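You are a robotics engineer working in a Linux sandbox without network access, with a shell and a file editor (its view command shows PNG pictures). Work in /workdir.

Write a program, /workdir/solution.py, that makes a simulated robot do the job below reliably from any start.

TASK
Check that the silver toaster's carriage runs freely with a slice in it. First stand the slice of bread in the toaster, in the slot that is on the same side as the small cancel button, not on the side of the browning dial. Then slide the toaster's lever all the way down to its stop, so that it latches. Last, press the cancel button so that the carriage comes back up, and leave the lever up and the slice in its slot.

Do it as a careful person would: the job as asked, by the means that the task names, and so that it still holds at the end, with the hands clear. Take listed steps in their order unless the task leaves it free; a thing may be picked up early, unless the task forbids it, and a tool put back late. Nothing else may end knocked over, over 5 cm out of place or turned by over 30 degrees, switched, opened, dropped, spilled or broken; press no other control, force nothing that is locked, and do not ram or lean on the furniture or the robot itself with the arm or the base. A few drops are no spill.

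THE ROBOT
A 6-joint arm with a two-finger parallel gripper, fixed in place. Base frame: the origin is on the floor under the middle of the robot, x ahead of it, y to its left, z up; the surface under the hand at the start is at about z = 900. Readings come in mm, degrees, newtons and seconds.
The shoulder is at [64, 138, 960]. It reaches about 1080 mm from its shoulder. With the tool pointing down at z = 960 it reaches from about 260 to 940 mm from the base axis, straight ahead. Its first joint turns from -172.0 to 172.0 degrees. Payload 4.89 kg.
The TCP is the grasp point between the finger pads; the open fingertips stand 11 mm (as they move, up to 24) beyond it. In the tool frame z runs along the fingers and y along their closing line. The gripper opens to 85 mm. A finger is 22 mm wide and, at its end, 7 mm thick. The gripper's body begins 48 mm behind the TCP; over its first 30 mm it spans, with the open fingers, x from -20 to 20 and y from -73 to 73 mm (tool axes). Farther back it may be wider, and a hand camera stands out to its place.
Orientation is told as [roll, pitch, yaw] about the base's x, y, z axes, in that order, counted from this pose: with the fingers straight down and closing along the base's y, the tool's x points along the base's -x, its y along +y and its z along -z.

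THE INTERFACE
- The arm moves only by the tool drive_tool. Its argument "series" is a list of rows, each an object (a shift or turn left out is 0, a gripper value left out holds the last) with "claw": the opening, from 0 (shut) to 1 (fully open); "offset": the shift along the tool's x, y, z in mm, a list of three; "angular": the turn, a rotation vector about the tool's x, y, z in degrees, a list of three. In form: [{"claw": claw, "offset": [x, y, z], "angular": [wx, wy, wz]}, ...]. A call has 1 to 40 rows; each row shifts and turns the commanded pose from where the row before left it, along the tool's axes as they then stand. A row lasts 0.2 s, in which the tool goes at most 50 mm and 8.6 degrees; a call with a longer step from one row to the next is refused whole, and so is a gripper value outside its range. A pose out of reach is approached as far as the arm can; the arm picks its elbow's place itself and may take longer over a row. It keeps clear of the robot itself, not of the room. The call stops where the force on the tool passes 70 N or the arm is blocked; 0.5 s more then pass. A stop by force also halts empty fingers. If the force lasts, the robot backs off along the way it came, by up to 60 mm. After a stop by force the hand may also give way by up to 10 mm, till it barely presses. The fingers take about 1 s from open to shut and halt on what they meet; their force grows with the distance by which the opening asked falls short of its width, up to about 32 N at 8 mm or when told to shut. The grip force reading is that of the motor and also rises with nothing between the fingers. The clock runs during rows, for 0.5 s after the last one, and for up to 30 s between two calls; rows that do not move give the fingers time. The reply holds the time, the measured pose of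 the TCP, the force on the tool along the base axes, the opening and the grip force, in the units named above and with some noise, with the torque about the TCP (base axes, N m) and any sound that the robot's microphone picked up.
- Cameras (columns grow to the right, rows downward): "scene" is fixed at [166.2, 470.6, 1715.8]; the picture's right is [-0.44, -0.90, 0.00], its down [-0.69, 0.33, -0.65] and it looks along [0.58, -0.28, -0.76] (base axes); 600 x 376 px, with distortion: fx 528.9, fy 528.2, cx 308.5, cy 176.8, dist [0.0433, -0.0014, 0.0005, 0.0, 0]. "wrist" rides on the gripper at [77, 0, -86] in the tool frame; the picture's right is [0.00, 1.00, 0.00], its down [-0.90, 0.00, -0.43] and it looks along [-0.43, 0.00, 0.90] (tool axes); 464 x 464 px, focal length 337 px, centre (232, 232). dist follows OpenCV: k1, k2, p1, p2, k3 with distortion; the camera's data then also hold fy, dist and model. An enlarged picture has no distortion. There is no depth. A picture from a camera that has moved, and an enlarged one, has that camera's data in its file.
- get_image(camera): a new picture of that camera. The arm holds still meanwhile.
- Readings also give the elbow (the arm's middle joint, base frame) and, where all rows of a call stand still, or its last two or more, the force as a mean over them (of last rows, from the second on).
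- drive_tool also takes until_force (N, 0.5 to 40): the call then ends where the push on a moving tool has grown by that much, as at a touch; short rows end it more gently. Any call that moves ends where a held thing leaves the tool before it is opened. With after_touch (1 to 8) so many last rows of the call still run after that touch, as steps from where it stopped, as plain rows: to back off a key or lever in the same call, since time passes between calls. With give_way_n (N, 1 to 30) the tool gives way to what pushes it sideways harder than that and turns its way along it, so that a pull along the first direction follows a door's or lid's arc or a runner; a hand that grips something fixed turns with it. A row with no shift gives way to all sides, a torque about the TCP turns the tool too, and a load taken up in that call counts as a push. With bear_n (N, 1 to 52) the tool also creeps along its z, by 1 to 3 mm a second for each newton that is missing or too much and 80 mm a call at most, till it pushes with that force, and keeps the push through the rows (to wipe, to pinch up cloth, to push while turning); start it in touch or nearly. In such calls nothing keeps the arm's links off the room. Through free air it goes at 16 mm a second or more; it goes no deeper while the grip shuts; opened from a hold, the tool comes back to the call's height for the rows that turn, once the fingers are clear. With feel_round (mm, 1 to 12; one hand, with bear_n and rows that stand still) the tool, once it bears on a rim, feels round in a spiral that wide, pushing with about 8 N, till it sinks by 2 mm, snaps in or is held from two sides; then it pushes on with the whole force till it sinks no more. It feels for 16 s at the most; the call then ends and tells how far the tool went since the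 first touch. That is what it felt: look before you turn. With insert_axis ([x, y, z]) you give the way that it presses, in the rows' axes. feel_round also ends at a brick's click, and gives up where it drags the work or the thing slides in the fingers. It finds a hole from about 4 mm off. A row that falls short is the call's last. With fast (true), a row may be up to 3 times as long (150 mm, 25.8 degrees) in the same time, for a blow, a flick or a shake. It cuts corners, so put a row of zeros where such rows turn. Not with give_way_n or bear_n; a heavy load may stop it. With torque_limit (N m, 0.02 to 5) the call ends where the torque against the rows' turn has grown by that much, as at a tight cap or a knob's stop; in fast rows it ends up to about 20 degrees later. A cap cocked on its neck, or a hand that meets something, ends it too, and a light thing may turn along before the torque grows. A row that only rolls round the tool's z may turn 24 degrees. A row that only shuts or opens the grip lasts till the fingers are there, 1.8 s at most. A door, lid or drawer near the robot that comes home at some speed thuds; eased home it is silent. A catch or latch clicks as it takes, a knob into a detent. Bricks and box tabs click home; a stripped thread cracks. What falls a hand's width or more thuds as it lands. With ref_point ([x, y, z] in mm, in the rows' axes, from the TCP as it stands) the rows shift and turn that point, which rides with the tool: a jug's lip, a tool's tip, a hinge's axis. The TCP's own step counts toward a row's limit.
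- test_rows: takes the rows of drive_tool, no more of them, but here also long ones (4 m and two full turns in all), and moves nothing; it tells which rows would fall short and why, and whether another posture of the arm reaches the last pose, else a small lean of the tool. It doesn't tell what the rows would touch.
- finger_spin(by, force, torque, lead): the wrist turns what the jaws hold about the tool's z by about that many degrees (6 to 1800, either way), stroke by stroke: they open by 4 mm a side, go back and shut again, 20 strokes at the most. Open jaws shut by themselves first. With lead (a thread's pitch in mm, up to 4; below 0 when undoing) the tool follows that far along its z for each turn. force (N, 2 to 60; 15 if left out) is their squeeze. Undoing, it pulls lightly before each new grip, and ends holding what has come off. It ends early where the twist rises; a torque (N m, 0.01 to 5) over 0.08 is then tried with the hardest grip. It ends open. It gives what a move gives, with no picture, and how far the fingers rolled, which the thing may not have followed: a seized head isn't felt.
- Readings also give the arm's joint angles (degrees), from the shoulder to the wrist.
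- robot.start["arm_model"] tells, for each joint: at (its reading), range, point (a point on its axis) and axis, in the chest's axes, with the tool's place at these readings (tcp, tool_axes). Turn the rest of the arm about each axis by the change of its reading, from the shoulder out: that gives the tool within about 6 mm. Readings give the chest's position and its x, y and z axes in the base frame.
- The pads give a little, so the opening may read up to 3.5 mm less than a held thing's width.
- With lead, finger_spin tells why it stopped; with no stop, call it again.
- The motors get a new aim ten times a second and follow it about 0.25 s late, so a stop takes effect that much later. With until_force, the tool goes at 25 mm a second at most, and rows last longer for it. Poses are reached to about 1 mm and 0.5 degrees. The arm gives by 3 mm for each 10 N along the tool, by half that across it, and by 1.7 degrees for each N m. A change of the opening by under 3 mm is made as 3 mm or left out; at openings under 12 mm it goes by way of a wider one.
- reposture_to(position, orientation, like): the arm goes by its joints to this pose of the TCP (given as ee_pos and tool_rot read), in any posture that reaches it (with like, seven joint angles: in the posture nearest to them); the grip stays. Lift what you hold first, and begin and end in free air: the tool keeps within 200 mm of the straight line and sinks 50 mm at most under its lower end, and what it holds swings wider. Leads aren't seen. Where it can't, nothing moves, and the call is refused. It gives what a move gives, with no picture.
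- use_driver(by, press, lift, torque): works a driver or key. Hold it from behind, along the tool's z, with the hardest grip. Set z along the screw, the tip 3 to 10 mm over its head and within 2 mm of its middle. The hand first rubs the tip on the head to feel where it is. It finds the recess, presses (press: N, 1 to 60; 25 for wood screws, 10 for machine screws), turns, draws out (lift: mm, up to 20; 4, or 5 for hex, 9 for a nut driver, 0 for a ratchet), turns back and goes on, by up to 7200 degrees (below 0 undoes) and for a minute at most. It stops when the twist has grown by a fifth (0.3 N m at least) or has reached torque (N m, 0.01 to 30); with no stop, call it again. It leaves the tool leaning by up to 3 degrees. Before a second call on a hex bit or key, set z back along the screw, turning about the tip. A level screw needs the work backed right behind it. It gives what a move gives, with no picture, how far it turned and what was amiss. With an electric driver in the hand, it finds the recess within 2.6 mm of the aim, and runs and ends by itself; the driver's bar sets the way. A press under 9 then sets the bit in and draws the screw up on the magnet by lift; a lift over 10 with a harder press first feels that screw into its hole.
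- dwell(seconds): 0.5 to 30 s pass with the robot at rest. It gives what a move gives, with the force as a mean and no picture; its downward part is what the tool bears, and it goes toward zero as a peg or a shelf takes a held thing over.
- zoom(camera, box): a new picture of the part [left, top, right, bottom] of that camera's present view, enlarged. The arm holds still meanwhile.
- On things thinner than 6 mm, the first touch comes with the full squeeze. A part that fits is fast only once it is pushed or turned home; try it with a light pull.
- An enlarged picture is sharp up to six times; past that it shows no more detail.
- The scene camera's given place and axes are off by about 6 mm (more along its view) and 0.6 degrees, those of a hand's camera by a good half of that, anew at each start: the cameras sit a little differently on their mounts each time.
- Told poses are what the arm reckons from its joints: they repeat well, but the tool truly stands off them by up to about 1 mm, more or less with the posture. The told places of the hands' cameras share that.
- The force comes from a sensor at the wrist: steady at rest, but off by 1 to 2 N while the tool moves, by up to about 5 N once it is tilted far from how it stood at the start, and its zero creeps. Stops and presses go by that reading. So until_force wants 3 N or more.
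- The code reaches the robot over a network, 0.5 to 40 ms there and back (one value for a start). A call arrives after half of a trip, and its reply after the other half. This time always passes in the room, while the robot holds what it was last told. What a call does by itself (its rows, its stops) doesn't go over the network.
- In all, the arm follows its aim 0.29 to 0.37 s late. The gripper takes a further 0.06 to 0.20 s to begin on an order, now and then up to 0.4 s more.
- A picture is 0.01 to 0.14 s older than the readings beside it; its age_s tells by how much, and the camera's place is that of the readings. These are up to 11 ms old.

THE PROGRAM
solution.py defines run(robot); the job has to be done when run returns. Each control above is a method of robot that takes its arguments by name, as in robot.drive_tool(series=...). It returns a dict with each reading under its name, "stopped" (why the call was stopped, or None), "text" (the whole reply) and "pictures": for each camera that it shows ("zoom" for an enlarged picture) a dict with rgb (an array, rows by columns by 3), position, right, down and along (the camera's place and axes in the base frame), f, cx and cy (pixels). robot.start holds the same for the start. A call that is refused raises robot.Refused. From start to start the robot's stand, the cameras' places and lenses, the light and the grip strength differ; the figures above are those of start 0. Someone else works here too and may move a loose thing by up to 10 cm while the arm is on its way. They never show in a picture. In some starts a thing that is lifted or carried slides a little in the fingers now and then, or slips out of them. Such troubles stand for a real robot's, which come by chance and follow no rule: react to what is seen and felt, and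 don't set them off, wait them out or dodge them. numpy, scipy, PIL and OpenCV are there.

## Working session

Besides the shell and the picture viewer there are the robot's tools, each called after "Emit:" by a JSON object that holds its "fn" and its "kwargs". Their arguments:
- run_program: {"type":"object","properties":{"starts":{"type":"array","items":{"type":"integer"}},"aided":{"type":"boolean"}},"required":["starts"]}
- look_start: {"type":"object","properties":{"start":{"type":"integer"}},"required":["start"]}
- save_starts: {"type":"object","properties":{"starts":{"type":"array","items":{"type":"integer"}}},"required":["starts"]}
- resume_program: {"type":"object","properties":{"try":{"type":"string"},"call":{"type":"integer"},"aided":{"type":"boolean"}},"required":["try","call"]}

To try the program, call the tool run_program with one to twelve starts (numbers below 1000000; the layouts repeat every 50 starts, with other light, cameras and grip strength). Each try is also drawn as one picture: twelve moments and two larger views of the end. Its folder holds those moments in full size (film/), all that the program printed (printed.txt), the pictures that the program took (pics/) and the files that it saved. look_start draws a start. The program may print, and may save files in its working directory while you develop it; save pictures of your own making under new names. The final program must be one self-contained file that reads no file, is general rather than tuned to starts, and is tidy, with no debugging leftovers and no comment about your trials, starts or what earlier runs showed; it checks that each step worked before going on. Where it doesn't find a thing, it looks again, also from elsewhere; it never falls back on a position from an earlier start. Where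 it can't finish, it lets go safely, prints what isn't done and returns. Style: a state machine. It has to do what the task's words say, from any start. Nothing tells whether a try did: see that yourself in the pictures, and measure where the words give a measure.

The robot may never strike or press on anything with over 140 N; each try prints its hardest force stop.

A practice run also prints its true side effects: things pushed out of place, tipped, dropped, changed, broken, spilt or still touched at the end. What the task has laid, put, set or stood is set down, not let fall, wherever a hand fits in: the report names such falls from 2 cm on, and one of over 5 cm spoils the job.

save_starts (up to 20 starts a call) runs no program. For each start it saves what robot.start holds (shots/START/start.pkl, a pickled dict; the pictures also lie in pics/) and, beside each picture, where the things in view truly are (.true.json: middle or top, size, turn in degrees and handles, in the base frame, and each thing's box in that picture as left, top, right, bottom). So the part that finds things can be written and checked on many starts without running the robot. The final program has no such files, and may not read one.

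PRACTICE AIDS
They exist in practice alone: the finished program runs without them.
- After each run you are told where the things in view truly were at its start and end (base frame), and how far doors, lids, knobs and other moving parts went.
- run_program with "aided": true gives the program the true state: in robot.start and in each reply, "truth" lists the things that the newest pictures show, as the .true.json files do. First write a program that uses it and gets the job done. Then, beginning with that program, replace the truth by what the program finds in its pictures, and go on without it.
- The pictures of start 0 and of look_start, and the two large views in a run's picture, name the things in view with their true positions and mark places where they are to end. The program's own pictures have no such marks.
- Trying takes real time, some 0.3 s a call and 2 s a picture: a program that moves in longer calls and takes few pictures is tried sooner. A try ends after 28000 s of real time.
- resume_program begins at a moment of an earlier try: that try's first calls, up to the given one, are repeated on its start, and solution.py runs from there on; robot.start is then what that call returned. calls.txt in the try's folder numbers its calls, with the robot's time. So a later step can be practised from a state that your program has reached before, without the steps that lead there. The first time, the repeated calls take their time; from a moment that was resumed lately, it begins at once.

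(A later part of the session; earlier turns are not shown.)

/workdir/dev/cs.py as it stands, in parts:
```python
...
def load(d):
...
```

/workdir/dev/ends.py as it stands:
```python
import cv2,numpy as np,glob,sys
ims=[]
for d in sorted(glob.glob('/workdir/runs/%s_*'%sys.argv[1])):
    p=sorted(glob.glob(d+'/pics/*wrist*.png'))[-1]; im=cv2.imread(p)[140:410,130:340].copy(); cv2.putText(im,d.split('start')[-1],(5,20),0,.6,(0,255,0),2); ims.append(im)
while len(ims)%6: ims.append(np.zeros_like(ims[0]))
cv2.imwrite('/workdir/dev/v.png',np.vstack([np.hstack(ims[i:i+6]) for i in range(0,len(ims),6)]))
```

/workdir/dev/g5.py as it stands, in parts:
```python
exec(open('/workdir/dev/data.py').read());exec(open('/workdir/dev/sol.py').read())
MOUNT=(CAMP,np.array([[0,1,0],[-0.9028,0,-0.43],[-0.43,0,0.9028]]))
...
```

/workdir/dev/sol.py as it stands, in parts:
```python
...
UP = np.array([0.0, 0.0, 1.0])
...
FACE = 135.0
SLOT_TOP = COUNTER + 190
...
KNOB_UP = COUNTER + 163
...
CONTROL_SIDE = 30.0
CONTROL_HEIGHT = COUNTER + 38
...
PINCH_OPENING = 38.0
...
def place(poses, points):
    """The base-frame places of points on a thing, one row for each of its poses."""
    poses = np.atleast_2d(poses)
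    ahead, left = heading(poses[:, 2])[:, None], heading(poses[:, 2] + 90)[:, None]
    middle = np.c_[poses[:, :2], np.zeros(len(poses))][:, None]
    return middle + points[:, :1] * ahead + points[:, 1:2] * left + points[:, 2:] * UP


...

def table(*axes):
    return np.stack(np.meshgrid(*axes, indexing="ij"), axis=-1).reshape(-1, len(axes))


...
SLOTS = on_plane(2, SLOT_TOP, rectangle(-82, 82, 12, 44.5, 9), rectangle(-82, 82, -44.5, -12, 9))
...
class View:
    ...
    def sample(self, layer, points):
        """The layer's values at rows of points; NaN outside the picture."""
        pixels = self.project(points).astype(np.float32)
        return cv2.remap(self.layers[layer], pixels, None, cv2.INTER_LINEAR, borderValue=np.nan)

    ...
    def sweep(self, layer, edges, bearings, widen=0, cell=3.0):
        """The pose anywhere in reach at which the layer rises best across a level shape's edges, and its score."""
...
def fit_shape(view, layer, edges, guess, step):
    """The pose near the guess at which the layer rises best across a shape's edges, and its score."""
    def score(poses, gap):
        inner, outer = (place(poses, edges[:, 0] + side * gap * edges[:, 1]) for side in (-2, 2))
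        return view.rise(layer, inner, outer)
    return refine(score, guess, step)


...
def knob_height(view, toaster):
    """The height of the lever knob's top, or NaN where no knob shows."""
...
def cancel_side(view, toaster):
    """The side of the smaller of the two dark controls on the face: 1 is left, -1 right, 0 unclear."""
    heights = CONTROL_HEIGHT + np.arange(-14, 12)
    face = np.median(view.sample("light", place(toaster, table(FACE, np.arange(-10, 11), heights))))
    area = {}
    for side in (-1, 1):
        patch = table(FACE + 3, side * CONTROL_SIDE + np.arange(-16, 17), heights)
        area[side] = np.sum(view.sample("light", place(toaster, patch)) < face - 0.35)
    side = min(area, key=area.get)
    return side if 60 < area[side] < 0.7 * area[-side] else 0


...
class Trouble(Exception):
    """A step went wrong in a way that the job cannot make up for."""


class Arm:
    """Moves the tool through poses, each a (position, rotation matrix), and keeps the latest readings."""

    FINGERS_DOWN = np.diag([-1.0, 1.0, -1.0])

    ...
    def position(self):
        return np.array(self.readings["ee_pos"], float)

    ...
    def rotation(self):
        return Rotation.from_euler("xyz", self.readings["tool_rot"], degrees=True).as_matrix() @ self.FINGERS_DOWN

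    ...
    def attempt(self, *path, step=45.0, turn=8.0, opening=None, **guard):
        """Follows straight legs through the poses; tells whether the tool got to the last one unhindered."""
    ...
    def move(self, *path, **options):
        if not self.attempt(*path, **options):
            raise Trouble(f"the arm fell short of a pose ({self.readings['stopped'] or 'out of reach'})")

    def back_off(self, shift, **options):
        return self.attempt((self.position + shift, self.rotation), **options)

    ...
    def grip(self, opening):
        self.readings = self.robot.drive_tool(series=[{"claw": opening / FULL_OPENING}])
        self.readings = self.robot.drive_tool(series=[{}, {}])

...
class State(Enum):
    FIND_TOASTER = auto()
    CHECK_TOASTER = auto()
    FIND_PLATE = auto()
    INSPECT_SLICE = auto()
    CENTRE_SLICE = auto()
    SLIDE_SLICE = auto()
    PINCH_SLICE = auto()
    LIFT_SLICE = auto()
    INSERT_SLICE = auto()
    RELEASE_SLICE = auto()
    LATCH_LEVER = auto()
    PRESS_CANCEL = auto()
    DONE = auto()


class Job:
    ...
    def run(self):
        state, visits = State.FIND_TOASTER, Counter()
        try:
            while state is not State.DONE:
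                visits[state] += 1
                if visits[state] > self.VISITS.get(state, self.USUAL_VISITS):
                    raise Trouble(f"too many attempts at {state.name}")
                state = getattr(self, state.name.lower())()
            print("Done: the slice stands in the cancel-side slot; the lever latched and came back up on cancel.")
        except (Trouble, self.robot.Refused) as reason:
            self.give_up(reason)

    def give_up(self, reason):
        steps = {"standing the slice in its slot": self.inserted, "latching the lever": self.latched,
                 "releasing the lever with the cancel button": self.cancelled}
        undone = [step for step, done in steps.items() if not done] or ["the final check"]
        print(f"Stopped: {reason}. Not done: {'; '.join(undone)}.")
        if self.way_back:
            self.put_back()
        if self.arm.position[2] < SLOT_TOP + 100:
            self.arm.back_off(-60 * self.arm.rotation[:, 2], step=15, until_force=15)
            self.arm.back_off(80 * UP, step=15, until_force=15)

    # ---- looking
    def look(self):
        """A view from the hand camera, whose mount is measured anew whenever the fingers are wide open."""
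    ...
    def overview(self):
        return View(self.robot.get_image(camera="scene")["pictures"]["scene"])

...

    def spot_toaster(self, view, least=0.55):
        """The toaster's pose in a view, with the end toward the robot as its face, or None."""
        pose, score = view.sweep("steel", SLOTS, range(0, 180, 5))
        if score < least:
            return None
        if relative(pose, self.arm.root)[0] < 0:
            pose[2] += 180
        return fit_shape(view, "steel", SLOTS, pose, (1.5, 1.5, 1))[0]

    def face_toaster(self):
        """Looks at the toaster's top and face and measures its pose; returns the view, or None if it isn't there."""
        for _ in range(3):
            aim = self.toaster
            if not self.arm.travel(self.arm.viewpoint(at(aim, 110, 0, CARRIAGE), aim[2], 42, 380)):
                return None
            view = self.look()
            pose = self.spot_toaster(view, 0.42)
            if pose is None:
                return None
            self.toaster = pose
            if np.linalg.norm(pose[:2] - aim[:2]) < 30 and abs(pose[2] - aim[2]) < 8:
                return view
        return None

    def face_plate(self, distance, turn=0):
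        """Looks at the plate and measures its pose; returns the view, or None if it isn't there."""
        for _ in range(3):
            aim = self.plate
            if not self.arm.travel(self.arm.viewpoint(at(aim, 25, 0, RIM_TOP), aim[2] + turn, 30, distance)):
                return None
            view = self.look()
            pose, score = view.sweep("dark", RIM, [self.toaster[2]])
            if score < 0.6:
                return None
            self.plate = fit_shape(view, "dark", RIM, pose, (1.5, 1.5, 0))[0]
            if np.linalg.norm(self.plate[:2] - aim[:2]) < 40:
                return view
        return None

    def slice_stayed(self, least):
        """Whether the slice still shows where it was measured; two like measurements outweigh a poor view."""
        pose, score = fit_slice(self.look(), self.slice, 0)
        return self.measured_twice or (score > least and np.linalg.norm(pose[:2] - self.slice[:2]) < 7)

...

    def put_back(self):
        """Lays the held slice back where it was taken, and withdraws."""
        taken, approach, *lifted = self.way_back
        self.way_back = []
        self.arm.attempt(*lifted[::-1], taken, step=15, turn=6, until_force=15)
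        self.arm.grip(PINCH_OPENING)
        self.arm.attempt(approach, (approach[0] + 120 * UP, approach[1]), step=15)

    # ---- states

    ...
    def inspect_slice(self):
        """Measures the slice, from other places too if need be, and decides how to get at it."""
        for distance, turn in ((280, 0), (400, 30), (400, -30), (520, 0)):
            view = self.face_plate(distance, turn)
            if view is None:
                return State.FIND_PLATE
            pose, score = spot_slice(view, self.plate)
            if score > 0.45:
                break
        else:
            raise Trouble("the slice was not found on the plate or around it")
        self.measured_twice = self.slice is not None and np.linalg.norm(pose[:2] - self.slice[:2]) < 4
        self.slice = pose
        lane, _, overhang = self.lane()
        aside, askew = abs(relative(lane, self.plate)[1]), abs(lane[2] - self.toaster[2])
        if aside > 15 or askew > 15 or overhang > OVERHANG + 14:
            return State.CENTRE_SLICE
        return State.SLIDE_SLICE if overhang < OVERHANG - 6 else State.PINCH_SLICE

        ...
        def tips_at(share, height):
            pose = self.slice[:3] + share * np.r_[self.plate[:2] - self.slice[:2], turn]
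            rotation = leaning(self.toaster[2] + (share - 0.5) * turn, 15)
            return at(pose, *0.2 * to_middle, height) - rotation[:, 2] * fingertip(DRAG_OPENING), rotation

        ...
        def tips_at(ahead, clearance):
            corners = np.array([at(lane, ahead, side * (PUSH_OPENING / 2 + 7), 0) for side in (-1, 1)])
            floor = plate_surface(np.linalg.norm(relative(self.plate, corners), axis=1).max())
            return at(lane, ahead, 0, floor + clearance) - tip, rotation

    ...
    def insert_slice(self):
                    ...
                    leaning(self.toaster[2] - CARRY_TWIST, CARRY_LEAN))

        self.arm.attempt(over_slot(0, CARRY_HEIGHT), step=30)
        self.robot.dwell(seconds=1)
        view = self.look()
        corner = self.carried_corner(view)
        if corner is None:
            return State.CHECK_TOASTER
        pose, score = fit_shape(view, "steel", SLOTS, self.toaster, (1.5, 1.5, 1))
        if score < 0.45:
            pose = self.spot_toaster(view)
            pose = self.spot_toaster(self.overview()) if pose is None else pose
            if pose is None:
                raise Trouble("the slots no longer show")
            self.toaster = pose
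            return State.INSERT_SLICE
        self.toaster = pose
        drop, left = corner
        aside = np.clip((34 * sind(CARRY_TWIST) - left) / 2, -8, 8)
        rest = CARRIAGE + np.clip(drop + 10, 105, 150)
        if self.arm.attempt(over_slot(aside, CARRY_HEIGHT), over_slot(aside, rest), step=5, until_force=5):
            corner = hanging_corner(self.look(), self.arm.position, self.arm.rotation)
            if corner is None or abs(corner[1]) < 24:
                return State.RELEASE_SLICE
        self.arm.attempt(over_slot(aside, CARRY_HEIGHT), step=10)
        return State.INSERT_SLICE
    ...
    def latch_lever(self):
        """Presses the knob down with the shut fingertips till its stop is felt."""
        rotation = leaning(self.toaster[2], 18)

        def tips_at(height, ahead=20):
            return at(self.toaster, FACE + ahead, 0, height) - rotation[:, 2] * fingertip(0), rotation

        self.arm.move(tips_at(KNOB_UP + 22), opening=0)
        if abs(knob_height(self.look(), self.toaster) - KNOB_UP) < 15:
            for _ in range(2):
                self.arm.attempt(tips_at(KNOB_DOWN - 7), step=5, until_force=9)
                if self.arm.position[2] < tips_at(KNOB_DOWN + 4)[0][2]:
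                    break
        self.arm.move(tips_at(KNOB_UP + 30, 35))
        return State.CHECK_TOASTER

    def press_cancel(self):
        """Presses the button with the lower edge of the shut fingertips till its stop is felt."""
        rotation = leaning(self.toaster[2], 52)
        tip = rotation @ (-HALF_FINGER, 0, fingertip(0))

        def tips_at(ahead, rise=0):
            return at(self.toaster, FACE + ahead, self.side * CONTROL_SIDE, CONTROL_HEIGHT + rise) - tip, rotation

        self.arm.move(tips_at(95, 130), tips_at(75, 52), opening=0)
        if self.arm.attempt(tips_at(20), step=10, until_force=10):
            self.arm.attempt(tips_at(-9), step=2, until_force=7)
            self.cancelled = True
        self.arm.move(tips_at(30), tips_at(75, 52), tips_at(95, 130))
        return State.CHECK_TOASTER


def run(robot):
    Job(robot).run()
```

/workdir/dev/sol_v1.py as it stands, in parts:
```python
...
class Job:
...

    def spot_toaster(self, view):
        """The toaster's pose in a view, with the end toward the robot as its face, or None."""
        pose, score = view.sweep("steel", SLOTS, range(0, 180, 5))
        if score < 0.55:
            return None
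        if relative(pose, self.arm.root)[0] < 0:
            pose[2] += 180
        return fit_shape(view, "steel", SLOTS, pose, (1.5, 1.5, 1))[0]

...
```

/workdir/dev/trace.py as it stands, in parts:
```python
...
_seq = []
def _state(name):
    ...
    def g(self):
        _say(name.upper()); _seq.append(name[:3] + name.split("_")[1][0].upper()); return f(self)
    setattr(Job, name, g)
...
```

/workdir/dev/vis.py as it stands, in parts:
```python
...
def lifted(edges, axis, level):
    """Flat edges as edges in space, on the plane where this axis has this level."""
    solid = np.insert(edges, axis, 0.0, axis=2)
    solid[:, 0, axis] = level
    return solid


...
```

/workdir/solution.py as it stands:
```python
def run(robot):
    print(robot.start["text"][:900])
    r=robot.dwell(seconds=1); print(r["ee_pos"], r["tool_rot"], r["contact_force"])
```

View /workdir/dev/v.png

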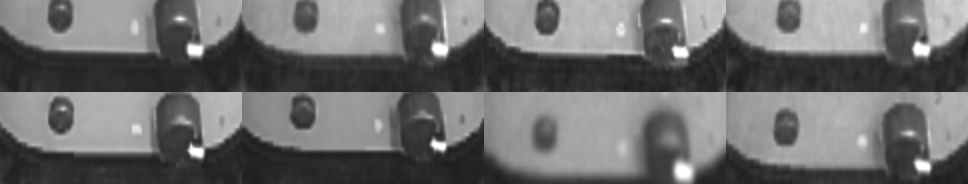

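```bash
cd /workdir; python3 - <<'E'
import pickle,numpy as np,cv2
F=pickle.load(open('/workdir/dev/faces.pkl','rb'))
def ar(im,t,a,b,w):
    face=np.median(im[50:71,24+a:24+b],axis=0); return [np.sum(im[60+s*30-w:60+s*30+w+1,24+a:24+b]<face-t) for s in(-1,1)]
for a,b in((-14,12),(-10,20),(-6,20),(-2,22)):
  for t in(.3,.35,.45):
   for w in (14,):
    A=np.array([ar(im,t,a,b,w) for n,im in F]);r=A[:,0]/np.maximum(A[:,1],1);print(a,b,t,w,'small',np.percentile(A[:,0],[0,50,100]),'big',np.percentile(A[:,1],[0,50,100]),'ratio',np.percentile(r,[0,50,95,100]).round(2))
E
```

```text
-14 12 0.3 14 small [114. 197. 312.] big [350. 542. 609.] ratio [0.29 0.36 0.42 0.52]
-14 12 0.35 14 small [100. 186. 222.] big [331. 503. 592.] ratio [0.3  0.36 0.43 0.49]
-14 12 0.45 14 small [ 85.  163.5 196. ] big [288. 445. 552.] ratio [0.28 0.36 0.47 0.53]
-10 20 0.3 14 small [159. 198. 301.] big [358.  542.5 637. ] ratio [0.3  0.37 0.44 0.52]
-10 20 0.35 14 small [155. 187. 251.] big [337.  506.5 624. ] ratio [0.29 0.37 0.45 0.57]
-10 20 0.45 14 small [127. 167. 229.] big [286. 448. 587.] ratio [0.27 0.38 0.52 0.64]
-6 20 0.3 14 small [107.  196.5 300. ] big [277.  454.5 585. ] ratio [0.34 0.44 0.54 0.69]
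-6 20 0.35 14 small [103. 186. 215.] big [262.  417.5 574. ] ratio [0.33 0.44 0.57 0.77]
-6 20 0.45 14 small [ 92. 167. 197.] big [202.  370.5 548. ] ratio [0.31 0.45 0.67 0.88]
-2 22 0.3 14 small [ 63. 171. 241.] big [184.  352.5 537. ] ratio [0.34 0.48 0.59 0.82]
-2 22 0.35 14 small [ 60. 163. 191.] big [175.  324.5 527. ] ratio [0.34 0.48 0.65 0.93]
-2 22 0.45 14 small [ 54. 145. 180.] big [131. 286. 508.] ratio [0.33 0.5  0.79 1.14]
```

```bash
cd /workdir; python3 - <<'E'
s=open('dev/sol.py').read()
def rep(a,b):
    global s
    assert s.count(a)==1,(s.count(a),a)
    s=s.replace(a,b)
rep('''    heights = CONTROL_HEIGHT + np.arange(-14, 12)
    face = np.median(view.sample("light", place(toaster, table(FACE, np.arange(-10, 11), heights))))
    area = {}
    for side in (-1, 1):
        patch = table(FACE + 3, side * CONTROL_SIDE + np.arange(-16, 17), heights)
        area[side] = np.sum(view.sample("light", place(toaster, patch)) < face - 0.35)
    side = min(area, key=area.get)
    return side if 60 < area[side] < 0.7 * area[-side] else 0
''','''    def patch(middle, half_width):
        across, heights = middle + np.arange(-half_width, half_width + 1), CONTROL_HEIGHT + np.arange(-14, 17)
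        return view.sample("light", place(toaster, table(FACE + 3, across, heights))).reshape(len(across), -1)

    bare_face = np.median(patch(0, 10), axis=0)
    area = {side: np.sum(patch(side * CONTROL_SIDE, 14) < bare_face - 0.35) for side in (-1, 1)}
    side = min(area, key=area.get)
    return side if 60 < area[side] < 0.75 * area[-side] else 0
''')
rep('''    """A step went wrong in a way that the job cannot make up for."""

''','''    """A step went wrong in a way that the job cannot make up for."""


class Blocked(Exception):
    """The arm fell short of a pose."""

''')
rep('''        if not self.attempt(*path, **options):
            raise Trouble(f"the arm fell short of a pose ({self.readings['stopped'] or 'out of reach'})")
''','''        """Like attempt, but insists: a move that begins under load ends short by what the arm had given."""
        if self.attempt(*path, **options):
            return
        if self.readings["stopped"] or not self.attempt(path[-1], **options):
            raise Blocked(self.readings["stopped"] or "out of reach")
''')
rep('''    PRESS_CANCEL = auto()
''','''    PRESS_CANCEL = auto()
    WITHDRAW = auto()
''')
rep('''                state = getattr(self, state.name.lower())()
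''','''                state = self.step(state)
''')
rep('''    def give_up(self, reason):
''','''    def step(self, state):
        try:
            return getattr(self, state.name.lower())()
        except Blocked as reason:
            print(f"The arm fell short in {state.name}: {reason}.")
            return State.WITHDRAW

    def give_up(self, reason):
''')
rep('''        if self.way_back:
            self.put_back()
        if self.arm.position[2] < SLOT_TOP + 100:
            self.arm.back_off(-60 * self.arm.rotation[:, 2], step=15, until_force=15)
            self.arm.back_off(80 * UP, step=15, until_force=15)
''','''        self.withdraw()
''')
rep('''    def put_back(self):
        """Lays the held slice back where it was taken, and withdraws."""
        taken, approach, *lifted = self.way_back
        self.way_back = []
        self.arm.attempt(*lifted[::-1], taken, step=15, turn=6, until_force=15)
        self.arm.grip(PINCH_OPENING)
        self.arm.attempt(approach, (approach[0] + 120 * UP, approach[1]), step=15)

''','')
rep('''        self.arm.move(tips_at(30), tips_at(75, 52), tips_at(95, 130))
        return State.CHECK_TOASTER
''','''        self.arm.move(tips_at(30), tips_at(75, 52), tips_at(95, 130))
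        return State.CHECK_TOASTER

    def withdraw(self):
        """Lays a held slice back where it was taken, and draws the hand clear."""
        if self.way_back:
            taken, approach, *lifted = self.way_back
            self.way_back = []
            self.arm.attempt(*lifted[::-1], taken, step=15, turn=6, until_force=15)
            self.arm.grip(PINCH_OPENING)
            self.arm.attempt(approach, step=15)
        if self.arm.position[2] < SLOT_TOP + 100:
            self.arm.back_off(-60 * self.arm.rotation[:, 2], step=15, until_force=15)
            self.arm.back_off(100 * UP, step=15, until_force=15)
        return State.CHECK_TOASTER
''')
rep('''    def spot_toaster(self, view, least=0.55):
        """The toaster's pose in a view, with the end toward the robot as its face, or None."""
        pose, score = view.sweep("steel", SLOTS, range(0, 180, 5))
        if score < least:
            return None
''','''    def spot_toaster(self, view):
        """The toaster's pose in a view, with the end toward the robot as its face, or None."""
        pose, score = view.sweep("steel", SLOTS, range(0, 180, 5))
        where_last_seen = self.toaster is not None and apart(pose, self.toaster) < 30
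        if score < (0.3 if where_last_seen else 0.5):
            return None
''')
rep("pose = self.spot_toaster(view, 0.42)","pose = self.spot_toaster(view)")
rep("np.linalg.norm(pose[:2] - aim[:2]) < 30","apart(pose, aim) < 30")
rep("np.linalg.norm(self.plate[:2] - aim[:2]) < 40","apart(self.plate, aim) < 40")
rep("np.linalg.norm(pose[:2] - self.slice[:2]) < 7","apart(pose, self.slice) < 7")
rep("np.linalg.norm(pose[:2] - self.slice[:2]) < 4","apart(pose, self.slice) < 4")
rep('''def table(*axes):''','''def apart(pose, other):
    return np.linalg.norm(pose[:2] - other[:2])


def table(*axes):''')
rep('''    def slice_stayed(self, least):
''','''    def toaster_stayed(self, view):
        """Whether the slots show where they were measured; the toaster's pose is brought up to date either way."""
        pose, score = fit_shape(view, "steel", SLOTS, self.toaster, (1.5, 1.5, 1))
        if score > 0.45:
            self.toaster = pose
            return True
        pose = self.spot_toaster(view)
        if pose is None:
            pose = self.spot_toaster(self.overview())
        if pose is None:
            raise Trouble("the slots no longer show")
        if apart(pose, self.toaster) < 15:
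            return True
        self.toaster = pose
        return False

    def slice_stayed(self, least):
''')
rep('''        pose, score = fit_shape(view, "steel", SLOTS, self.toaster, (1.5, 1.5, 1))
        if score < 0.45:
            pose = self.spot_toaster(view)
            pose = self.spot_toaster(self.overview()) if pose is None else pose
            if pose is None:
                raise Trouble("the slots no longer show")
            self.toaster = pose
            return State.INSERT_SLICE
        self.toaster = pose
''','''        if not self.toaster_stayed(view):
            return State.INSERT_SLICE
''')
rep("if abs(knob_height(self.look(), self.toaster) - KNOB_UP) < 15:","if knob_height(self.look(), self.toaster) > KNOB_UP - 15:")
open('dev/sol.py','w').write(s)
t=open('dev/trace.py').read()
t=t.replace('name[:3] + name.split("_")[1][0].upper()','name[:3] + name.split("_")[-1][0].upper()')
open('dev/trace.py','w').write(t)
E
awk 'length>120{print FILENAME": "FNR}' dev/sol.py
python3 - <<'E'
import pickle,numpy as np
F=pickle.load(open('/workdir/dev/faces.pkl','rb'))
A=[]
for n,im in F:
    face=np.median(im[50:71,10:41],axis=0); A.append([np.sum(im[60+s*30-14:60+s*30+15,10:41]<face-.35) for s in(-1,1)])
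A=np.array(A);print(A.min(0),A.max(0),(A[:,0]/A[:,1]).max())
E
cat > dev/fault.py <<'E'

# ======== dev only: provoke the recovery paths
import os as _os
_S = int(_os.getcwd().split("start")[-1]); _fired = []
_att = Arm.attempt
def _attempt(self, *path, **o):
    if _S % 2 == 0 and _seq[-1] == "latL" and o.get("until_force") == 9:
        o["until_force"] = 40; path = [(path[0][0] - 3 * UP, path[0][1])]
    return _att(self, *path, **o)
Arm.attempt = _attempt
_mv = Arm.move
def _move(self, *path, **o):
    key = _seq[-1]
    if _S % 2 == 1 and key in ("pinS", "latL", "preC") and key not in _fired and o.get("opening") in (14, None):
        _fired.append(key); raise Blocked("forced")
    return _mv(self, *path, **o)
Arm.move = _move
E
cat dev/sol.py dev/trace.py dev/fault.py > solution.py
```

```text
[157 422] [246 666] 0.4651685393258427
```

Emit:
{"fn": "run_program", "kwargs": {"starts": [330,331]}}

```text
start 330: the program ran to its end; ended at 87 s after 62 calls; force stops 0; side effects: none; picture: runs/043_start330/film.png
truly, at the start (base frame, mm): slice of bread middle [820.0, 183.0, 913.0]; toaster lever middle [708.0, 439.0, 1026.0], slid to -0.0 (shut 0.0, open 76.0); toaster cancel button middle [612.0, 386.0, 938.0], slid to -0.0 (shut 0.0, open 2.0)
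truly, at the end (base frame, mm): slice of bread middle [699.0, 478.0, 1074.0]; toaster lever middle [708.0, 439.0, 1026.0], slid to -0.0 (shut 0.0, open 76.0); toaster cancel button middle [612.0, 386.0, 938.0], slid to -0.0 (shut 0.0, open 2.0); toaster browning dial middle [652.0, 340.0, 938.0], turned to 100.0 degrees (shut 0.0, open 250.0); toaster middle [730.0, 461.0, 995.0], turned -45.0 degrees; kitchen scale tare button middle [434.0, 455.0, 919.0], slid to -0.0 (shut 0.0, open 2.0); kitchen scale middle [456.0, 555.0, 909.0], turned -45.0 degrees; side plate middle [820.0, 184.0, 910.0], turned -45.0 degrees
truly, parts that move: toaster lever slides from 0 (shut) to 76 (open) mm: -0 at the start, -0 to 76 on the way, -0 at the end; toaster cancel button slides from 0 (shut) to 2 (open) mm: -0 at the start, -0 to 1.6 on the way, -0 at the end; toaster browning dial turns from 0 (shut) to 250 (open) degrees: 100 at the start, 100 to 100 on the way, 100 at the end; kitchen scale tare button slides from 0 (shut) to 2 (open) mm: -0 at the start, -0 to -0 on the way, -0 at the end; kettle lid turns from 0 (shut) to 82 (open) degrees: -0 at the start, -0 to -0 on the way, -0 at the end; kettle switch turns from 0 (shut) to 14 (open) degrees: 0 at the start, 0 to 0 on the way, 0 at the end
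Done: the slice stands in the cancel-side slot; the lever latched and came back up on cancel.
finT cheT finP insS sliS insS pinS lifS insS relS cheT latL cheT preC cheT

start 331: the program ran to its end; ended at 130 s after 79 calls; force stops 0; side effects: none; picture: runs/043_start331/film.png
truly, at the start (base frame, mm): slice of bread middle [890.0, 112.0, 913.0]; toaster lever middle [778.0, 369.0, 1026.0], slid to -0.0 (shut 0.0, open 76.0); toaster cancel button middle [682.0, 315.0, 938.0], slid to -0.0 (shut 0.0, open 2.0)
truly, at the end (base frame, mm): slice of bread middle [769.0, 404.0, 1073.0]; toaster lever middle [778.0, 369.0, 1026.0], slid to -0.0 (shut 0.0, open 76.0); toaster cancel button middle [682.0, 315.0, 938.0], slid to -0.0 (shut 0.0, open 2.0); toaster browning dial middle [722.0, 270.0, 938.0], turned to 100.0 degrees (shut 0.0, open 250.0); toaster middle [800.0, 391.0, 995.0], turned -45.0 degrees; kitchen scale tare button middle [505.0, 385.0, 919.0], slid to -0.0 (shut 0.0, open 2.0); side plate middle [891.0, 113.0, 910.0], turned -45.0 degrees; kitchen scale middle [527.0, 484.0, 909.0], turned -45.0 degrees
truly, parts that move: toaster lever slides from 0 (shut) to 76 (open) mm: -0 at the start, -0 to 75.8 on the way, -0 at the end; toaster cancel button slides from 0 (shut) to 2 (open) mm: -0 at the start, -0 to 1.6 on the way, -0 at the end; toaster browning dial turns from 0 (shut) to 250 (open) degrees: 100 at the start, 100 to 100 on the way, 100 at the end; kitchen scale tare button slides from 0 (shut) to 2 (open) mm: -0 at the start, -0 to -0 on the way, -0 at the end; kettle lid turns from 0 (shut) to 82 (open) degrees: -0 at the start, -0 to -0 on the way, -0 at the end; kettle switch turns from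 0 (shut) to 14 (open) degrees: 0 at the start, 0 to 0 on the way, 0 at the end
The arm fell short in PINCH_SLICE: forced.
The arm fell short in LATCH_LEVER: forced.
The arm fell short in PRESS_CANCEL: forced.
Done: the slice stands in the cancel-side slot; the lever latched and came back up on cancel.
finT cheT finP insS sliS insS pinS witW cheT finP insS pinS lifS insS relS cheT latL witW cheT preC witW cheT
```

```bash
cd /workdir; sed -n '/^LATCH_LEVER/,/^CHECK/p' runs/043_start330/log.txt | cut -c1-130; cp dev/sol.py dev/sol_v4.py; cp dev/sol.py solution.py
```

```text
LATCH_LEVER
  #48 t 66.0 [ 611.6  341.5 1106.8] F [ 0.6  0.6 -0.2] w 0.0 13.7 [17, 11, 0, 89, 115, 82, -27]  [0.0, -17.5, 44.8] 
  #49 p15 wrist
    knob_height 1075.00
  #50 t 71.0 [ 611.2  341.1 1007.9] F [-1.8 -0.2 13.6] w 0.0 33.7 [16, 14, 0, 100, 131, 81, -27]  [-0.2, -18.8, 44.9] 
  #51 t 72.2 [ 602.1  331.7 1108.7] F [-0.6  0.2 -0.5] w 0.0 35.5 [16, 9, 0, 91, 115, 82, -28]  [0.0, -17.5, 44.9] 
  #52 t 73.0 [ 601.3  331.  1116.6] F [-0.4  0.8 -1. ] w 0.0 36.0 [16, 9, 0, 90, 114, 82, -28]  [0.0, -17.5, 44.9] 
CHECK_TOASTER
```

Emit:
{"fn": "run_program", "kwargs": {"starts": [2001,31402,45903,60104,118805,204406,305507,412208,528809,640010,733311,905512]}}

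```text
start 2001: the program ran to its end; ended at 93 s after 65 calls; force stops 0; side effects: none; picture: runs/044_start2001/film.png
truly, at the start (base frame, mm): slice of bread middle [891.0, 112.0, 913.0]; toaster lever middle [778.0, 368.0, 1026.0], slid to -0.0 (shut 0.0, open 76.0)
truly, at the end (base frame, mm): slice of bread middle [769.0, 407.0, 1074.0]; toaster lever middle [779.0, 368.0, 1026.0], slid to -0.0 (shut 0.0, open 76.0); toaster cancel button middle [683.0, 315.0, 938.0], slid to -0.0 (shut 0.0, open 2.0); toaster browning dial middle [722.0, 270.0, 938.0], turned to 100.0 degrees (shut 0.0, open 250.0); toaster middle [800.0, 390.0, 995.0], turned -45.0 degrees; kitchen scale tare button middle [505.0, 385.0, 919.0], slid to -0.0 (shut 0.0, open 2.0); kitchen scale middle [527.0, 484.0, 909.0], turned -45.0 degrees; side plate middle [891.0, 113.0, 910.0], turned -45.0 degrees
truly, parts that move: toaster lever slides from 0 (shut) to 76 (open) mm: -0 at the start, -0 to 75.7 on the way, -0 at the end; toaster browning dial turns from 0 (shut) to 250 (open) degrees: 100 at the start, 100 to 100 on the way, 100 at the end; kitchen scale tare button slides from 0 (shut) to 2 (open) mm: -0 at the start, -0 to -0 on the way, -0 at the end; toaster cancel button slides from 0 (shut) to 2 (open) mm: -0 at the start, -0 to 1.6 on the way, -0 at the end; kettle lid turns from 0 (shut) to 82 (open) degrees: -0 at the start, -0 to -0 on the way, -0 at the end; kettle switch turns from 0 (shut) to 14 (open) degrees: 0 at the start, 0 to 0 on the way, 0 at the end
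Done: the slice stands in the cancel-side slot; the lever latched and came back up on cancel.

start 31402: the program ran to its end; ended at 88 s after 61 calls; force stops 0; side effects: none; picture: runs/044_start31402/film.png
truly, at the start (base frame, mm): slice of bread middle [820.0, 112.0, 913.0]; toaster lever middle [708.0, 369.0, 1026.0], slid to -0.0 (shut 0.0, open 76.0); toaster cancel button middle [612.0, 315.0, 938.0], slid to -0.0 (shut 0.0, open 2.0)
truly, at the end (base frame, mm): slice of bread middle [699.0, 407.0, 1074.0]; toaster lever middle [708.0, 369.0, 1026.0], slid to -0.0 (shut 0.0, open 76.0); toaster cancel button middle [612.0, 315.0, 938.0], slid to -0.0 (shut 0.0, open 2.0); toaster browning dial middle [652.0, 270.0, 938.0], turned to 100.0 degrees (shut 0.0, open 250.0); toaster middle [730.0, 390.0, 995.0], turned -45.0 degrees; kitchen scale tare button middle [434.0, 385.0, 919.0], slid to -0.0 (shut 0.0, open 2.0); kitchen scale middle [456.0, 484.0, 909.0], turned -45.0 degrees; side plate middle [820.0, 113.0, 910.0], turned -45.0 degrees
truly, parts that move: toaster lever slides from 0 (shut) to 76 (open) mm: -0 at the start, -0 to 75.7 on the way, -0 at the end; toaster cancel button slides from 0 (shut) to 2 (open) mm: -0 at the start, -0 to 1.6 on the way, -0 at the end; toaster browning dial turns from 0 (shut) to 250 (open) degrees: 100 at the start, 100 to 100 on the way, 100 at the end; kitchen scale tare button slides from 0 (shut) to 2 (open) mm: -0 at the start, -0 to -0 on the way, -0 at the end; kettle lid turns from 0 (shut) to 82 (open) degrees: -0 at the start, -0 to -0 on the way, -0 at the end; kettle switch turns from 0 (shut) to 14 (open) degrees: 0 at the start, 0 to 0 on the way, 0 at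 the end
Done: the slice stands in the cancel-side slot; the lever latched and came back up on cancel.

start 45903: the program ran to its end; ended at 87 s after 61 calls; force stops 0; side effects: none; picture: runs/044_start45903/film.png
truly, at the start (base frame, mm): slice of bread middle [890.0, 183.0, 913.0]; toaster lever middle [778.0, 439.0, 1026.0], slid to -0.0 (shut 0.0, open 76.0); toaster cancel button middle [682.0, 386.0, 938.0], slid to -0.0 (shut 0.0, open 2.0)
truly, at the end (base frame, mm): slice of bread middle [769.0, 477.0, 1074.0]; toaster lever middle [778.0, 439.0, 1026.0], slid to -0.0 (shut 0.0, open 76.0); toaster cancel button middle [682.0, 386.0, 938.0], slid to -0.0 (shut 0.0, open 2.0); toaster browning dial middle [722.0, 341.0, 938.0], turned to 100.0 degrees (shut 0.0, open 250.0); toaster middle [800.0, 461.0, 995.0], turned -45.0 degrees; kitchen scale tare button middle [505.0, 455.0, 919.0], slid to -0.0 (shut 0.0, open 2.0); kitchen scale middle [527.0, 555.0, 909.0], turned -45.0 degrees; side plate middle [891.0, 184.0, 910.0], turned -45.0 degrees
truly, parts that move: toaster lever slides from 0 (shut) to 76 (open) mm: -0 at the start, -0 to 75.7 on the way, -0 at the end; toaster cancel button slides from 0 (shut) to 2 (open) mm: -0 at the start, -0 to 1.6 on the way, -0 at the end; toaster browning dial turns from 0 (shut) to 250 (open) degrees: 100 at the start, 100 to 100 on the way, 100 at the end; kitchen scale tare button slides from 0 (shut) to 2 (open) mm: -0 at the start, -0 to -0 on the way, -0 at the end; kettle lid turns from 0 (shut) to 82 (open) degrees: -0 at the start, -0 to -0 on the way, -0 at the end; kettle switch turns from 0 (shut) to 14 (open) degrees: 0 at the start, 0 to 0 on the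 way, 0 at the end
Done: the slice stands in the cancel-side slot; the lever latched and came back up on cancel.

start 60104: the program ran to its end; ended at 91 s after 61 calls; force stops 0; side effects: none; picture: runs/044_start60104/film.png
truly, at the start (base frame, mm): slice of bread middle [855.0, 148.0, 913.0]; toaster lever middle [743.0, 404.0, 1026.0], slid to -0.0 (shut 0.0, open 76.0); toaster cancel button middle [647.0, 350.0, 938.0], slid to -0.0 (shut 0.0, open 2.0); toaster browning dial middle [687.0, 305.0, 938.0], turned to 100.0 degrees (shut 0.0, open 250.0); kitchen scale tare button middle [469.0, 420.0, 919.0], slid to -0.0 (shut 0.0, open 2.0)
truly, at the end (base frame, mm): slice of bread middle [737.0, 444.0, 1074.0]; toaster lever middle [743.0, 404.0, 1026.0], slid to -0.0 (shut 0.0, open 76.0); toaster cancel button middle [647.0, 350.0, 938.0], slid to -0.0 (shut 0.0, open 2.0); toaster browning dial middle [687.0, 305.0, 938.0], turned to 100.0 degrees (shut 0.0, open 250.0); toaster middle [765.0, 426.0, 995.0], turned -45.0 degrees; kitchen scale tare button middle [469.0, 420.0, 919.0], slid to -0.0 (shut 0.0, open 2.0); kitchen scale middle [491.0, 520.0, 909.0], turned -45.0 degrees; side plate middle [856.0, 149.0, 910.0], turned -45.0 degrees
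truly, parts that move: toaster lever slides from 0 (shut) to 76 (open) mm: -0 at the start, -0 to 75.8 on the way, -0 at the end; toaster cancel button slides from 0 (shut) to 2 (open) mm: -0 at the start, -0 to 1.6 on the way, -0 at the end; toaster browning dial turns from 0 (shut) to 250 (open) degrees: 100 at the start, 100 to 100 on the way, 100 at the end; kitchen scale tare button slides from 0 (shut) to 2 (open) mm: -0 at the start, -0 to -0 on the way, -0 at the end; kettle lid turns from 0 (shut) to 82 (open) degrees: -0 at the start, -0 to -0 on the way, -0 at the end; kettle switch turns from 0 (shut) to 14 (open) degrees: 0 at the start, 0 to 0 on the way, 0 at the end
Done: the slice stands in the cancel-side slot; the lever latched and came back up on cancel.

start 118805: the program ran to its end; ended at 86 s after 61 calls; force stops 0; side effects: none; picture: runs/044_start118805/film.png
truly, at the start (base frame, mm): slice of bread middle [820.0, 183.0, 913.0]; toaster lever middle [708.0, 439.0, 1026.0], slid to -0.0 (shut 0.0, open 76.0); toaster cancel button middle [612.0, 386.0, 938.0], slid to -0.0 (shut 0.0, open 2.0)
truly, at the end (base frame, mm): slice of bread middle [701.0, 479.0, 1074.0]; toaster lever middle [708.0, 439.0, 1026.0], slid to -0.0 (shut 0.0, open 76.0); toaster cancel button middle [612.0, 386.0, 938.0], slid to -0.0 (shut 0.0, open 2.0); toaster browning dial middle [652.0, 341.0, 938.0], turned to 100.0 degrees (shut 0.0, open 250.0); toaster middle [730.0, 461.0, 995.0], turned -45.0 degrees; kitchen scale tare button middle [434.0, 455.0, 919.0], slid to -0.0 (shut 0.0, open 2.0); side plate middle [820.0, 184.0, 910.0], turned -45.0 degrees; kitchen scale middle [456.0, 555.0, 909.0], turned -45.0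 degrees
truly, parts that move: toaster lever slides from 0 (shut) to 76 (open) mm: -0 at the start, -0 to 75.7 on the way, -0 at the end; toaster cancel button slides from 0 (shut) to 2 (open) mm: -0 at the start, -0 to 1.6 on the way, -0 at the end; toaster browning dial turns from 0 (shut) to 250 (open) degrees: 100 at the start, 100 to 100 on the way, 100 at the end; kitchen scale tare button slides from 0 (shut) to 2 (open) mm: -0 at the start, -0 to -0 on the way, -0 at the end; kettle lid turns from 0 (shut) to 82 (open) degrees: -0 at the start, -0 to -0 on the way, -0 at the end; kettle switch turns from 0 (shut) to 14 (open) degrees: 0 at the start, 0 to 0 on the way, 0 at the end
Done: the slice stands in the cancel-side slot; the lever latched and came back up on cancel.

start 204406: the program ran to its end; ended at 88 s after 61 calls; force stops 0; side effects: none; picture: runs/044_start204406/film.png
truly, at the start (base frame, mm): slice of bread middle [891.0, 112.0, 913.0]; toaster lever middle [778.0, 368.0, 1026.0], slid to -0.0 (shut 0.0, open 76.0); toaster cancel button middle [683.0, 315.0, 938.0], slid to -0.0 (shut 0.0, open 2.0); kitchen scale tare button middle [505.0, 385.0, 919.0], slid to -0.0 (shut 0.0, open 2.0); kitchen scale middle [527.0, 484.0, 909.0], turned -45.0 degrees
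truly, at the end (base frame, mm): slice of bread middle [772.0, 407.0, 1073.0]; toaster lever middle [779.0, 368.0, 1026.0], slid to -0.0 (shut 0.0, open 76.0); toaster cancel button middle [683.0, 315.0, 938.0], slid to -0.0 (shut 0.0, open 2.0); toaster browning dial middle [722.0, 270.0, 938.0], turned to 100.0 degrees (shut 0.0, open 250.0); toaster middle [800.0, 390.0, 995.0], turned -45.0 degrees; kitchen scale tare button middle [505.0, 385.0, 919.0], slid to -0.0 (shut 0.0, open 2.0); side plate middle [891.0, 113.0, 910.0], turned -45.0 degrees; kitchen scale middle [527.0, 484.0, 909.0], turned -45.0 degrees
truly, parts that move: toaster lever slides from 0 (shut) to 76 (open) mm: -0 at the start, -0 to 75.7 on the way, -0 at the end; toaster cancel button slides from 0 (shut) to 2 (open) mm: -0 at the start, -0 to 1.6 on the way, -0 at the end; kitchen scale tare button slides from 0 (shut) to 2 (open) mm: -0 at the start, -0 to -0 on the way, -0 at the end; toaster browning dial turns from 0 (shut) to 250 (open) degrees: 100 at the start, 100 to 100 on the way, 100 at the end; kettle lid turns from 0 (shut) to 82 (open) degrees: -0 at the start, -0 to -0 on the way, -0 at the end; kettle switch turns from 0 (shut) to 14 (open) degrees: 0 at the start, 0 to 0 on the way, 0 at the end
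Done: the slice stands in the cancel-side slot; the lever latched and came back up on cancel.

start 305507: the program ran to its end; ended at 89 s after 61 calls; force stops 0; side effects: none; picture: runs/044_start305507/film.png
truly, at the start (base frame, mm): slice of bread middle [820.0, 112.0, 913.0]; toaster lever middle [708.0, 369.0, 1026.0], slid to -0.0 (shut 0.0, open 76.0); toaster cancel button middle [612.0, 315.0, 938.0], slid to -0.0 (shut 0.0, open 2.0)
truly, at the end (base frame, mm): slice of bread middle [702.0, 409.0, 1074.0]; toaster lever middle [708.0, 369.0, 1026.0], slid to -0.0 (shut 0.0, open 76.0); toaster cancel button middle [612.0, 315.0, 938.0], slid to -0.0 (shut 0.0, open 2.0); toaster browning dial middle [652.0, 270.0, 938.0], turned to 100.0 degrees (shut 0.0, open 250.0); toaster middle [730.0, 390.0, 995.0], turned -45.0 degrees; kitchen scale tare button middle [434.0, 385.0, 919.0], slid to -0.0 (shut 0.0, open 2.0); kitchen scale middle [456.0, 484.0, 909.0], turned -45.0 degrees; side plate middle [820.0, 113.0, 910.0], turned -45.0 degrees
truly, parts that move: toaster lever slides from 0 (shut) to 76 (open) mm: -0 at the start, -0 to 75.8 on the way, -0 at the end; toaster cancel button slides from 0 (shut) to 2 (open) mm: -0 at the start, -0 to 1.8 on the way, -0 at the end; toaster browning dial turns from 0 (shut) to 250 (open) degrees: 100 at the start, 100 to 100 on the way, 100 at the end; kitchen scale tare button slides from 0 (shut) to 2 (open) mm: -0 at the start, -0 to -0 on the way, -0 at the end; kettle lid turns from 0 (shut) to 82 (open) degrees: -0 at the start, -0 to -0 on the way, -0 at the end; kettle switch turns from 0 (shut) to 14 (open) degrees: 0 at the start, 0 to 0 on the way, 0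 at the end
Done: the slice stands in the cancel-side slot; the lever latched and came back up on cancel.

start 412208: the program ran to its end; ended at 87 s after 61 calls; force stops 0; side effects: none; picture: runs/044_start412208/film.png
truly, at the start (base frame, mm): slice of bread middle [890.0, 183.0, 913.0]; toaster lever middle [778.0, 439.0, 1026.0], slid to -0.0 (shut 0.0, open 76.0)
truly, at the end (base frame, mm): slice of bread middle [770.0, 477.0, 1074.0]; toaster lever middle [778.0, 439.0, 1026.0], slid to -0.0 (shut 0.0, open 76.0); toaster cancel button middle [682.0, 386.0, 938.0], slid to -0.0 (shut 0.0, open 2.0); toaster browning dial middle [722.0, 341.0, 938.0], turned to 100.0 degrees (shut 0.0, open 250.0); toaster middle [800.0, 461.0, 995.0], turned -45.0 degrees; kitchen scale tare button middle [505.0, 455.0, 919.0], slid to -0.0 (shut 0.0, open 2.0); kitchen scale middle [527.0, 555.0, 909.0], turned -45.0 degrees; side plate middle [891.0, 184.0, 910.0], turned -45.0 degrees
truly, parts that move: toaster lever slides from 0 (shut) to 76 (open) mm: -0 at the start, -0 to 75.7 on the way, -0 at the end; toaster browning dial turns from 0 (shut) to 250 (open) degrees: 100 at the start, 100 to 100 on the way, 100 at the end; toaster cancel button slides from 0 (shut) to 2 (open) mm: -0 at the start, -0 to 1.6 on the way, -0 at the end; kitchen scale tare button slides from 0 (shut) to 2 (open) mm: -0 at the start, -0 to -0 on the way, -0 at the end; kettle lid turns from 0 (shut) to 82 (open) degrees: -0 at the start, -0 to -0 on the way, -0 at the end; kettle switch turns from 0 (shut) to 14 (open) degrees: 0 at the start, 0 to 0 on the way, 0 at the end
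Done: the slice stands in the cancel-side slot; the lever latched and came back up on cancel.

start 528809: the program ran to its end; ended at 95 s after 65 calls; force stops 0; side effects: none; picture: runs/044_start528809/film.png
truly, at the start (base frame, mm): slice of bread middle [855.0, 148.0, 913.0]; toaster lever middle [743.0, 404.0, 1026.0], slid to -0.0 (shut 0.0, open 76.0); toaster cancel button middle [647.0, 350.0, 938.0], slid to -0.0 (shut 0.0, open 2.0)
truly, at the end (base frame, mm): slice of bread middle [739.0, 430.0, 1074.0]; toaster lever middle [743.0, 404.0, 1026.0], slid to -0.0 (shut 0.0, open 76.0); toaster cancel button middle [647.0, 350.0, 938.0], slid to -0.0 (shut 0.0, open 2.0); toaster browning dial middle [687.0, 305.0, 938.0], turned to 100.0 degrees (shut 0.0, open 250.0); toaster middle [765.0, 426.0, 995.0], turned -45.0 degrees; kitchen scale tare button middle [470.0, 420.0, 919.0], slid to -0.0 (shut 0.0, open 2.0); kitchen scale middle [491.0, 520.0, 909.0], turned -45.0 degrees; side plate middle [856.0, 148.0, 910.0], turned -45.0 degrees
truly, parts that move: toaster lever slides from 0 (shut) to 76 (open) mm: -0 at the start, -0 to 75.7 on the way, -0 at the end; toaster cancel button slides from 0 (shut) to 2 (open) mm: -0 at the start, -0 to 1.7 on the way, -0 at the end; toaster browning dial turns from 0 (shut) to 250 (open) degrees: 100 at the start, 100 to 100 on the way, 100 at the end; kitchen scale tare button slides from 0 (shut) to 2 (open) mm: -0 at the start, -0 to -0 on the way, -0 at the end; kettle lid turns from 0 (shut) to 82 (open) degrees: -0 at the start, -0 to -0 on the way, -0 at the end; kettle switch turns from 0 (shut) to 14 (open) degrees: 0 at the start, 0 to 0 on the way, 0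 at the end
Done: the slice stands in the cancel-side slot; the lever latched and came back up on cancel.

start 640010: the program ran to its end; ended at 89 s after 61 calls; force stops 0; side effects: none; picture: runs/044_start640010/film.png
truly, at the start (base frame, mm): slice of bread middle [820.0, 183.0, 913.0]; toaster lever middle [708.0, 439.0, 1026.0], slid to -0.0 (shut 0.0, open 76.0)
truly, at the end (base frame, mm): slice of bread middle [698.0, 475.0, 1073.0]; toaster lever middle [708.0, 439.0, 1026.0], slid to -0.0 (shut 0.0, open 76.0); toaster cancel button middle [612.0, 386.0, 938.0], slid to -0.0 (shut 0.0, open 2.0); toaster browning dial middle [652.0, 341.0, 938.0], turned to 100.0 degrees (shut 0.0, open 250.0); toaster middle [730.0, 461.0, 995.0], turned -45.0 degrees; kitchen scale tare button middle [434.0, 455.0, 919.0], slid to -0.0 (shut 0.0, open 2.0); side plate middle [820.0, 184.0, 910.0], turned -45.0 degrees; kitchen scale middle [456.0, 555.0, 909.0], turned -45.0 degrees
truly, parts that move: toaster lever slides from 0 (shut) to 76 (open) mm: -0 at the start, -0 to 75.7 on the way, -0 at the end; toaster browning dial turns from 0 (shut) to 250 (open) degrees: 100 at the start, 100 to 100 on the way, 100 at the end; kitchen scale tare button slides from 0 (shut) to 2 (open) mm: -0 at the start, -0 to -0 on the way, -0 at the end; toaster cancel button slides from 0 (shut) to 2 (open) mm: -0 at the start, -0 to 1.8 on the way, -0 at the end; kettle lid turns from 0 (shut) to 82 (open) degrees: -0 at the start, -0 to -0 on the way, -0 at the end; kettle switch turns from 0 (shut) to 14 (open) degrees: 0 at the start, 0 to 0 on the way, 0 at the end; top wide drawer slides from 0 (shut) to 360 (open) mm: 0 at the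 start, 0 to 0 on the way, 0 at the end
Done: the slice stands in the cancel-side slot; the lever latched and came back up on cancel.

start 733311: the program ran to its end; ended at 87 s after 61 calls; force stops 0; side effects: none; picture: runs/044_start733311/film.png
truly, at the start (base frame, mm): slice of bread middle [890.0, 112.0, 913.0]; toaster lever middle [778.0, 369.0, 1026.0], slid to -0.0 (shut 0.0, open 76.0); toaster cancel button middle [682.0, 315.0, 938.0], slid to -0.0 (shut 0.0, open 2.0)
truly, at the end (base frame, mm): slice of bread middle [767.0, 405.0, 1074.0]; toaster lever middle [778.0, 369.0, 1026.0], slid to -0.0 (shut 0.0, open 76.0); toaster cancel button middle [682.0, 315.0, 938.0], slid to -0.0 (shut 0.0, open 2.0); toaster browning dial middle [722.0, 270.0, 938.0], turned to 100.0 degrees (shut 0.0, open 250.0); toaster middle [800.0, 390.0, 995.0], turned -45.0 degrees; kitchen scale tare button middle [505.0, 385.0, 919.0], slid to -0.0 (shut 0.0, open 2.0); kitchen scale middle [527.0, 484.0, 909.0], turned -45.0 degrees; side plate middle [891.0, 113.0, 910.0], turned -45.0 degrees
truly, parts that move: toaster lever slides from 0 (shut) to 76 (open) mm: -0 at the start, -0 to 75.7 on the way, -0 at the end; toaster cancel button slides from 0 (shut) to 2 (open) mm: -0 at the start, -0 to 1.7 on the way, -0 at the end; kitchen scale tare button slides from 0 (shut) to 2 (open) mm: -0 at the start, -0 to -0 on the way, -0 at the end; toaster browning dial turns from 0 (shut) to 250 (open) degrees: 100 at the start, 100 to 100 on the way, 100 at the end; kettle lid turns from 0 (shut) to 82 (open) degrees: -0 at the start, -0 to -0 on the way, -0 at the end; kettle switch turns from 0 (shut) to 14 (open) degrees: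 0 at the start, 0 to 0 on the way, 0 at the end
Done: the slice stands in the cancel-side slot; the lever latched and came back up on cancel.

start 905512: the program ran to its end; ended at 89 s after 61 calls; force stops 0; side effects: none; picture: runs/044_start905512/film.png
truly, at the start (base frame, mm): slice of bread middle [820.0, 112.0, 913.0]; toaster lever middle [708.0, 369.0, 1026.0], slid to -0.0 (shut 0.0, open 76.0); toaster cancel button middle [612.0, 315.0, 938.0], slid to -0.0 (shut 0.0, open 2.0); kitchen scale tare button middle [434.0, 385.0, 919.0], slid to -0.0 (shut 0.0, open 2.0)
truly, at the end (base frame, mm): slice of bread middle [701.0, 408.0, 1074.0]; toaster lever middle [708.0, 369.0, 1026.0], slid to -0.0 (shut 0.0, open 76.0); toaster cancel button middle [612.0, 315.0, 938.0], slid to -0.0 (shut 0.0, open 2.0); toaster browning dial middle [652.0, 270.0, 938.0], turned to 100.0 degrees (shut 0.0, open 250.0); toaster middle [730.0, 390.0, 995.0], turned -45.0 degrees; kitchen scale tare button middle [434.0, 385.0, 919.0], slid to -0.0 (shut 0.0, open 2.0); kitchen scale middle [456.0, 484.0, 909.0], turned -45.0 degrees; side plate middle [820.0, 113.0, 910.0], turned -45.0 degrees
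truly, parts that move: toaster lever slides from 0 (shut) to 76 (open) mm: -0 at the start, -0 to 75.7 on the way, -0 at the end; toaster cancel button slides from 0 (shut) to 2 (open) mm: -0 at the start, -0 to 1.6 on the way, -0 at the end; kitchen scale tare button slides from 0 (shut) to 2 (open) mm: -0 at the start, -0 to -0 on the way, -0 at the end; toaster browning dial turns from 0 (shut) to 250 (open) degrees: 100 at the start, 100 to 100 on the way, 100 at the end; kettle lid turns from 0 (shut) to 82 (open) degrees: -0 at the start, -0 to -0 on the way, -0 at the end; kettle switch turns from 0 (shut) to 14 (open) degrees: 0 at the start, 0 to 0 on the way, 0 at the end; top wide drawer slides from 0 (shut) to 360 (open) mm: 0 at the start, 0 to 0 on the way, 0 at the end
Done: the slice stands in the cancel-side slot; the lever latched and came back up on cancel.
```

```bash
cd /workdir; python3 dev/ends.py 044; python3 - <<'E'
import cv2,glob,numpy as np
top=cv2.imread('/workdir/dev/v.png')
f=sorted(glob.glob('/workdir/runs/044_start528809/pics/*wrist.png'))[-9:-3]
row=np.hstack([cv2.resize(cv2.imread(p),(210,210),interpolation=cv2.INTER_AREA) for p in f])
cv2.imwrite('/workdir/dev/v.png',np.vstack([top,row]))
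E
cmp solution.py dev/sol_v4.py && echo same; grep -n "#" solution.py | grep -v -- "----" | cut -c1-130
```

```text
same
17:# The toaster. Its face carries the lever, and below it the button and the dial, one on each side.
27:# The plate and the slice. The crumb's outline runs from the slice's flat end to its round end.
36:# The hand, and how it takes the slice.
167:        # "steel" is low both in a dark slot and in one that glows or holds a slice.
421:            # Asking for the opening that was reached keeps the jaws from correcting it later, under way.
```

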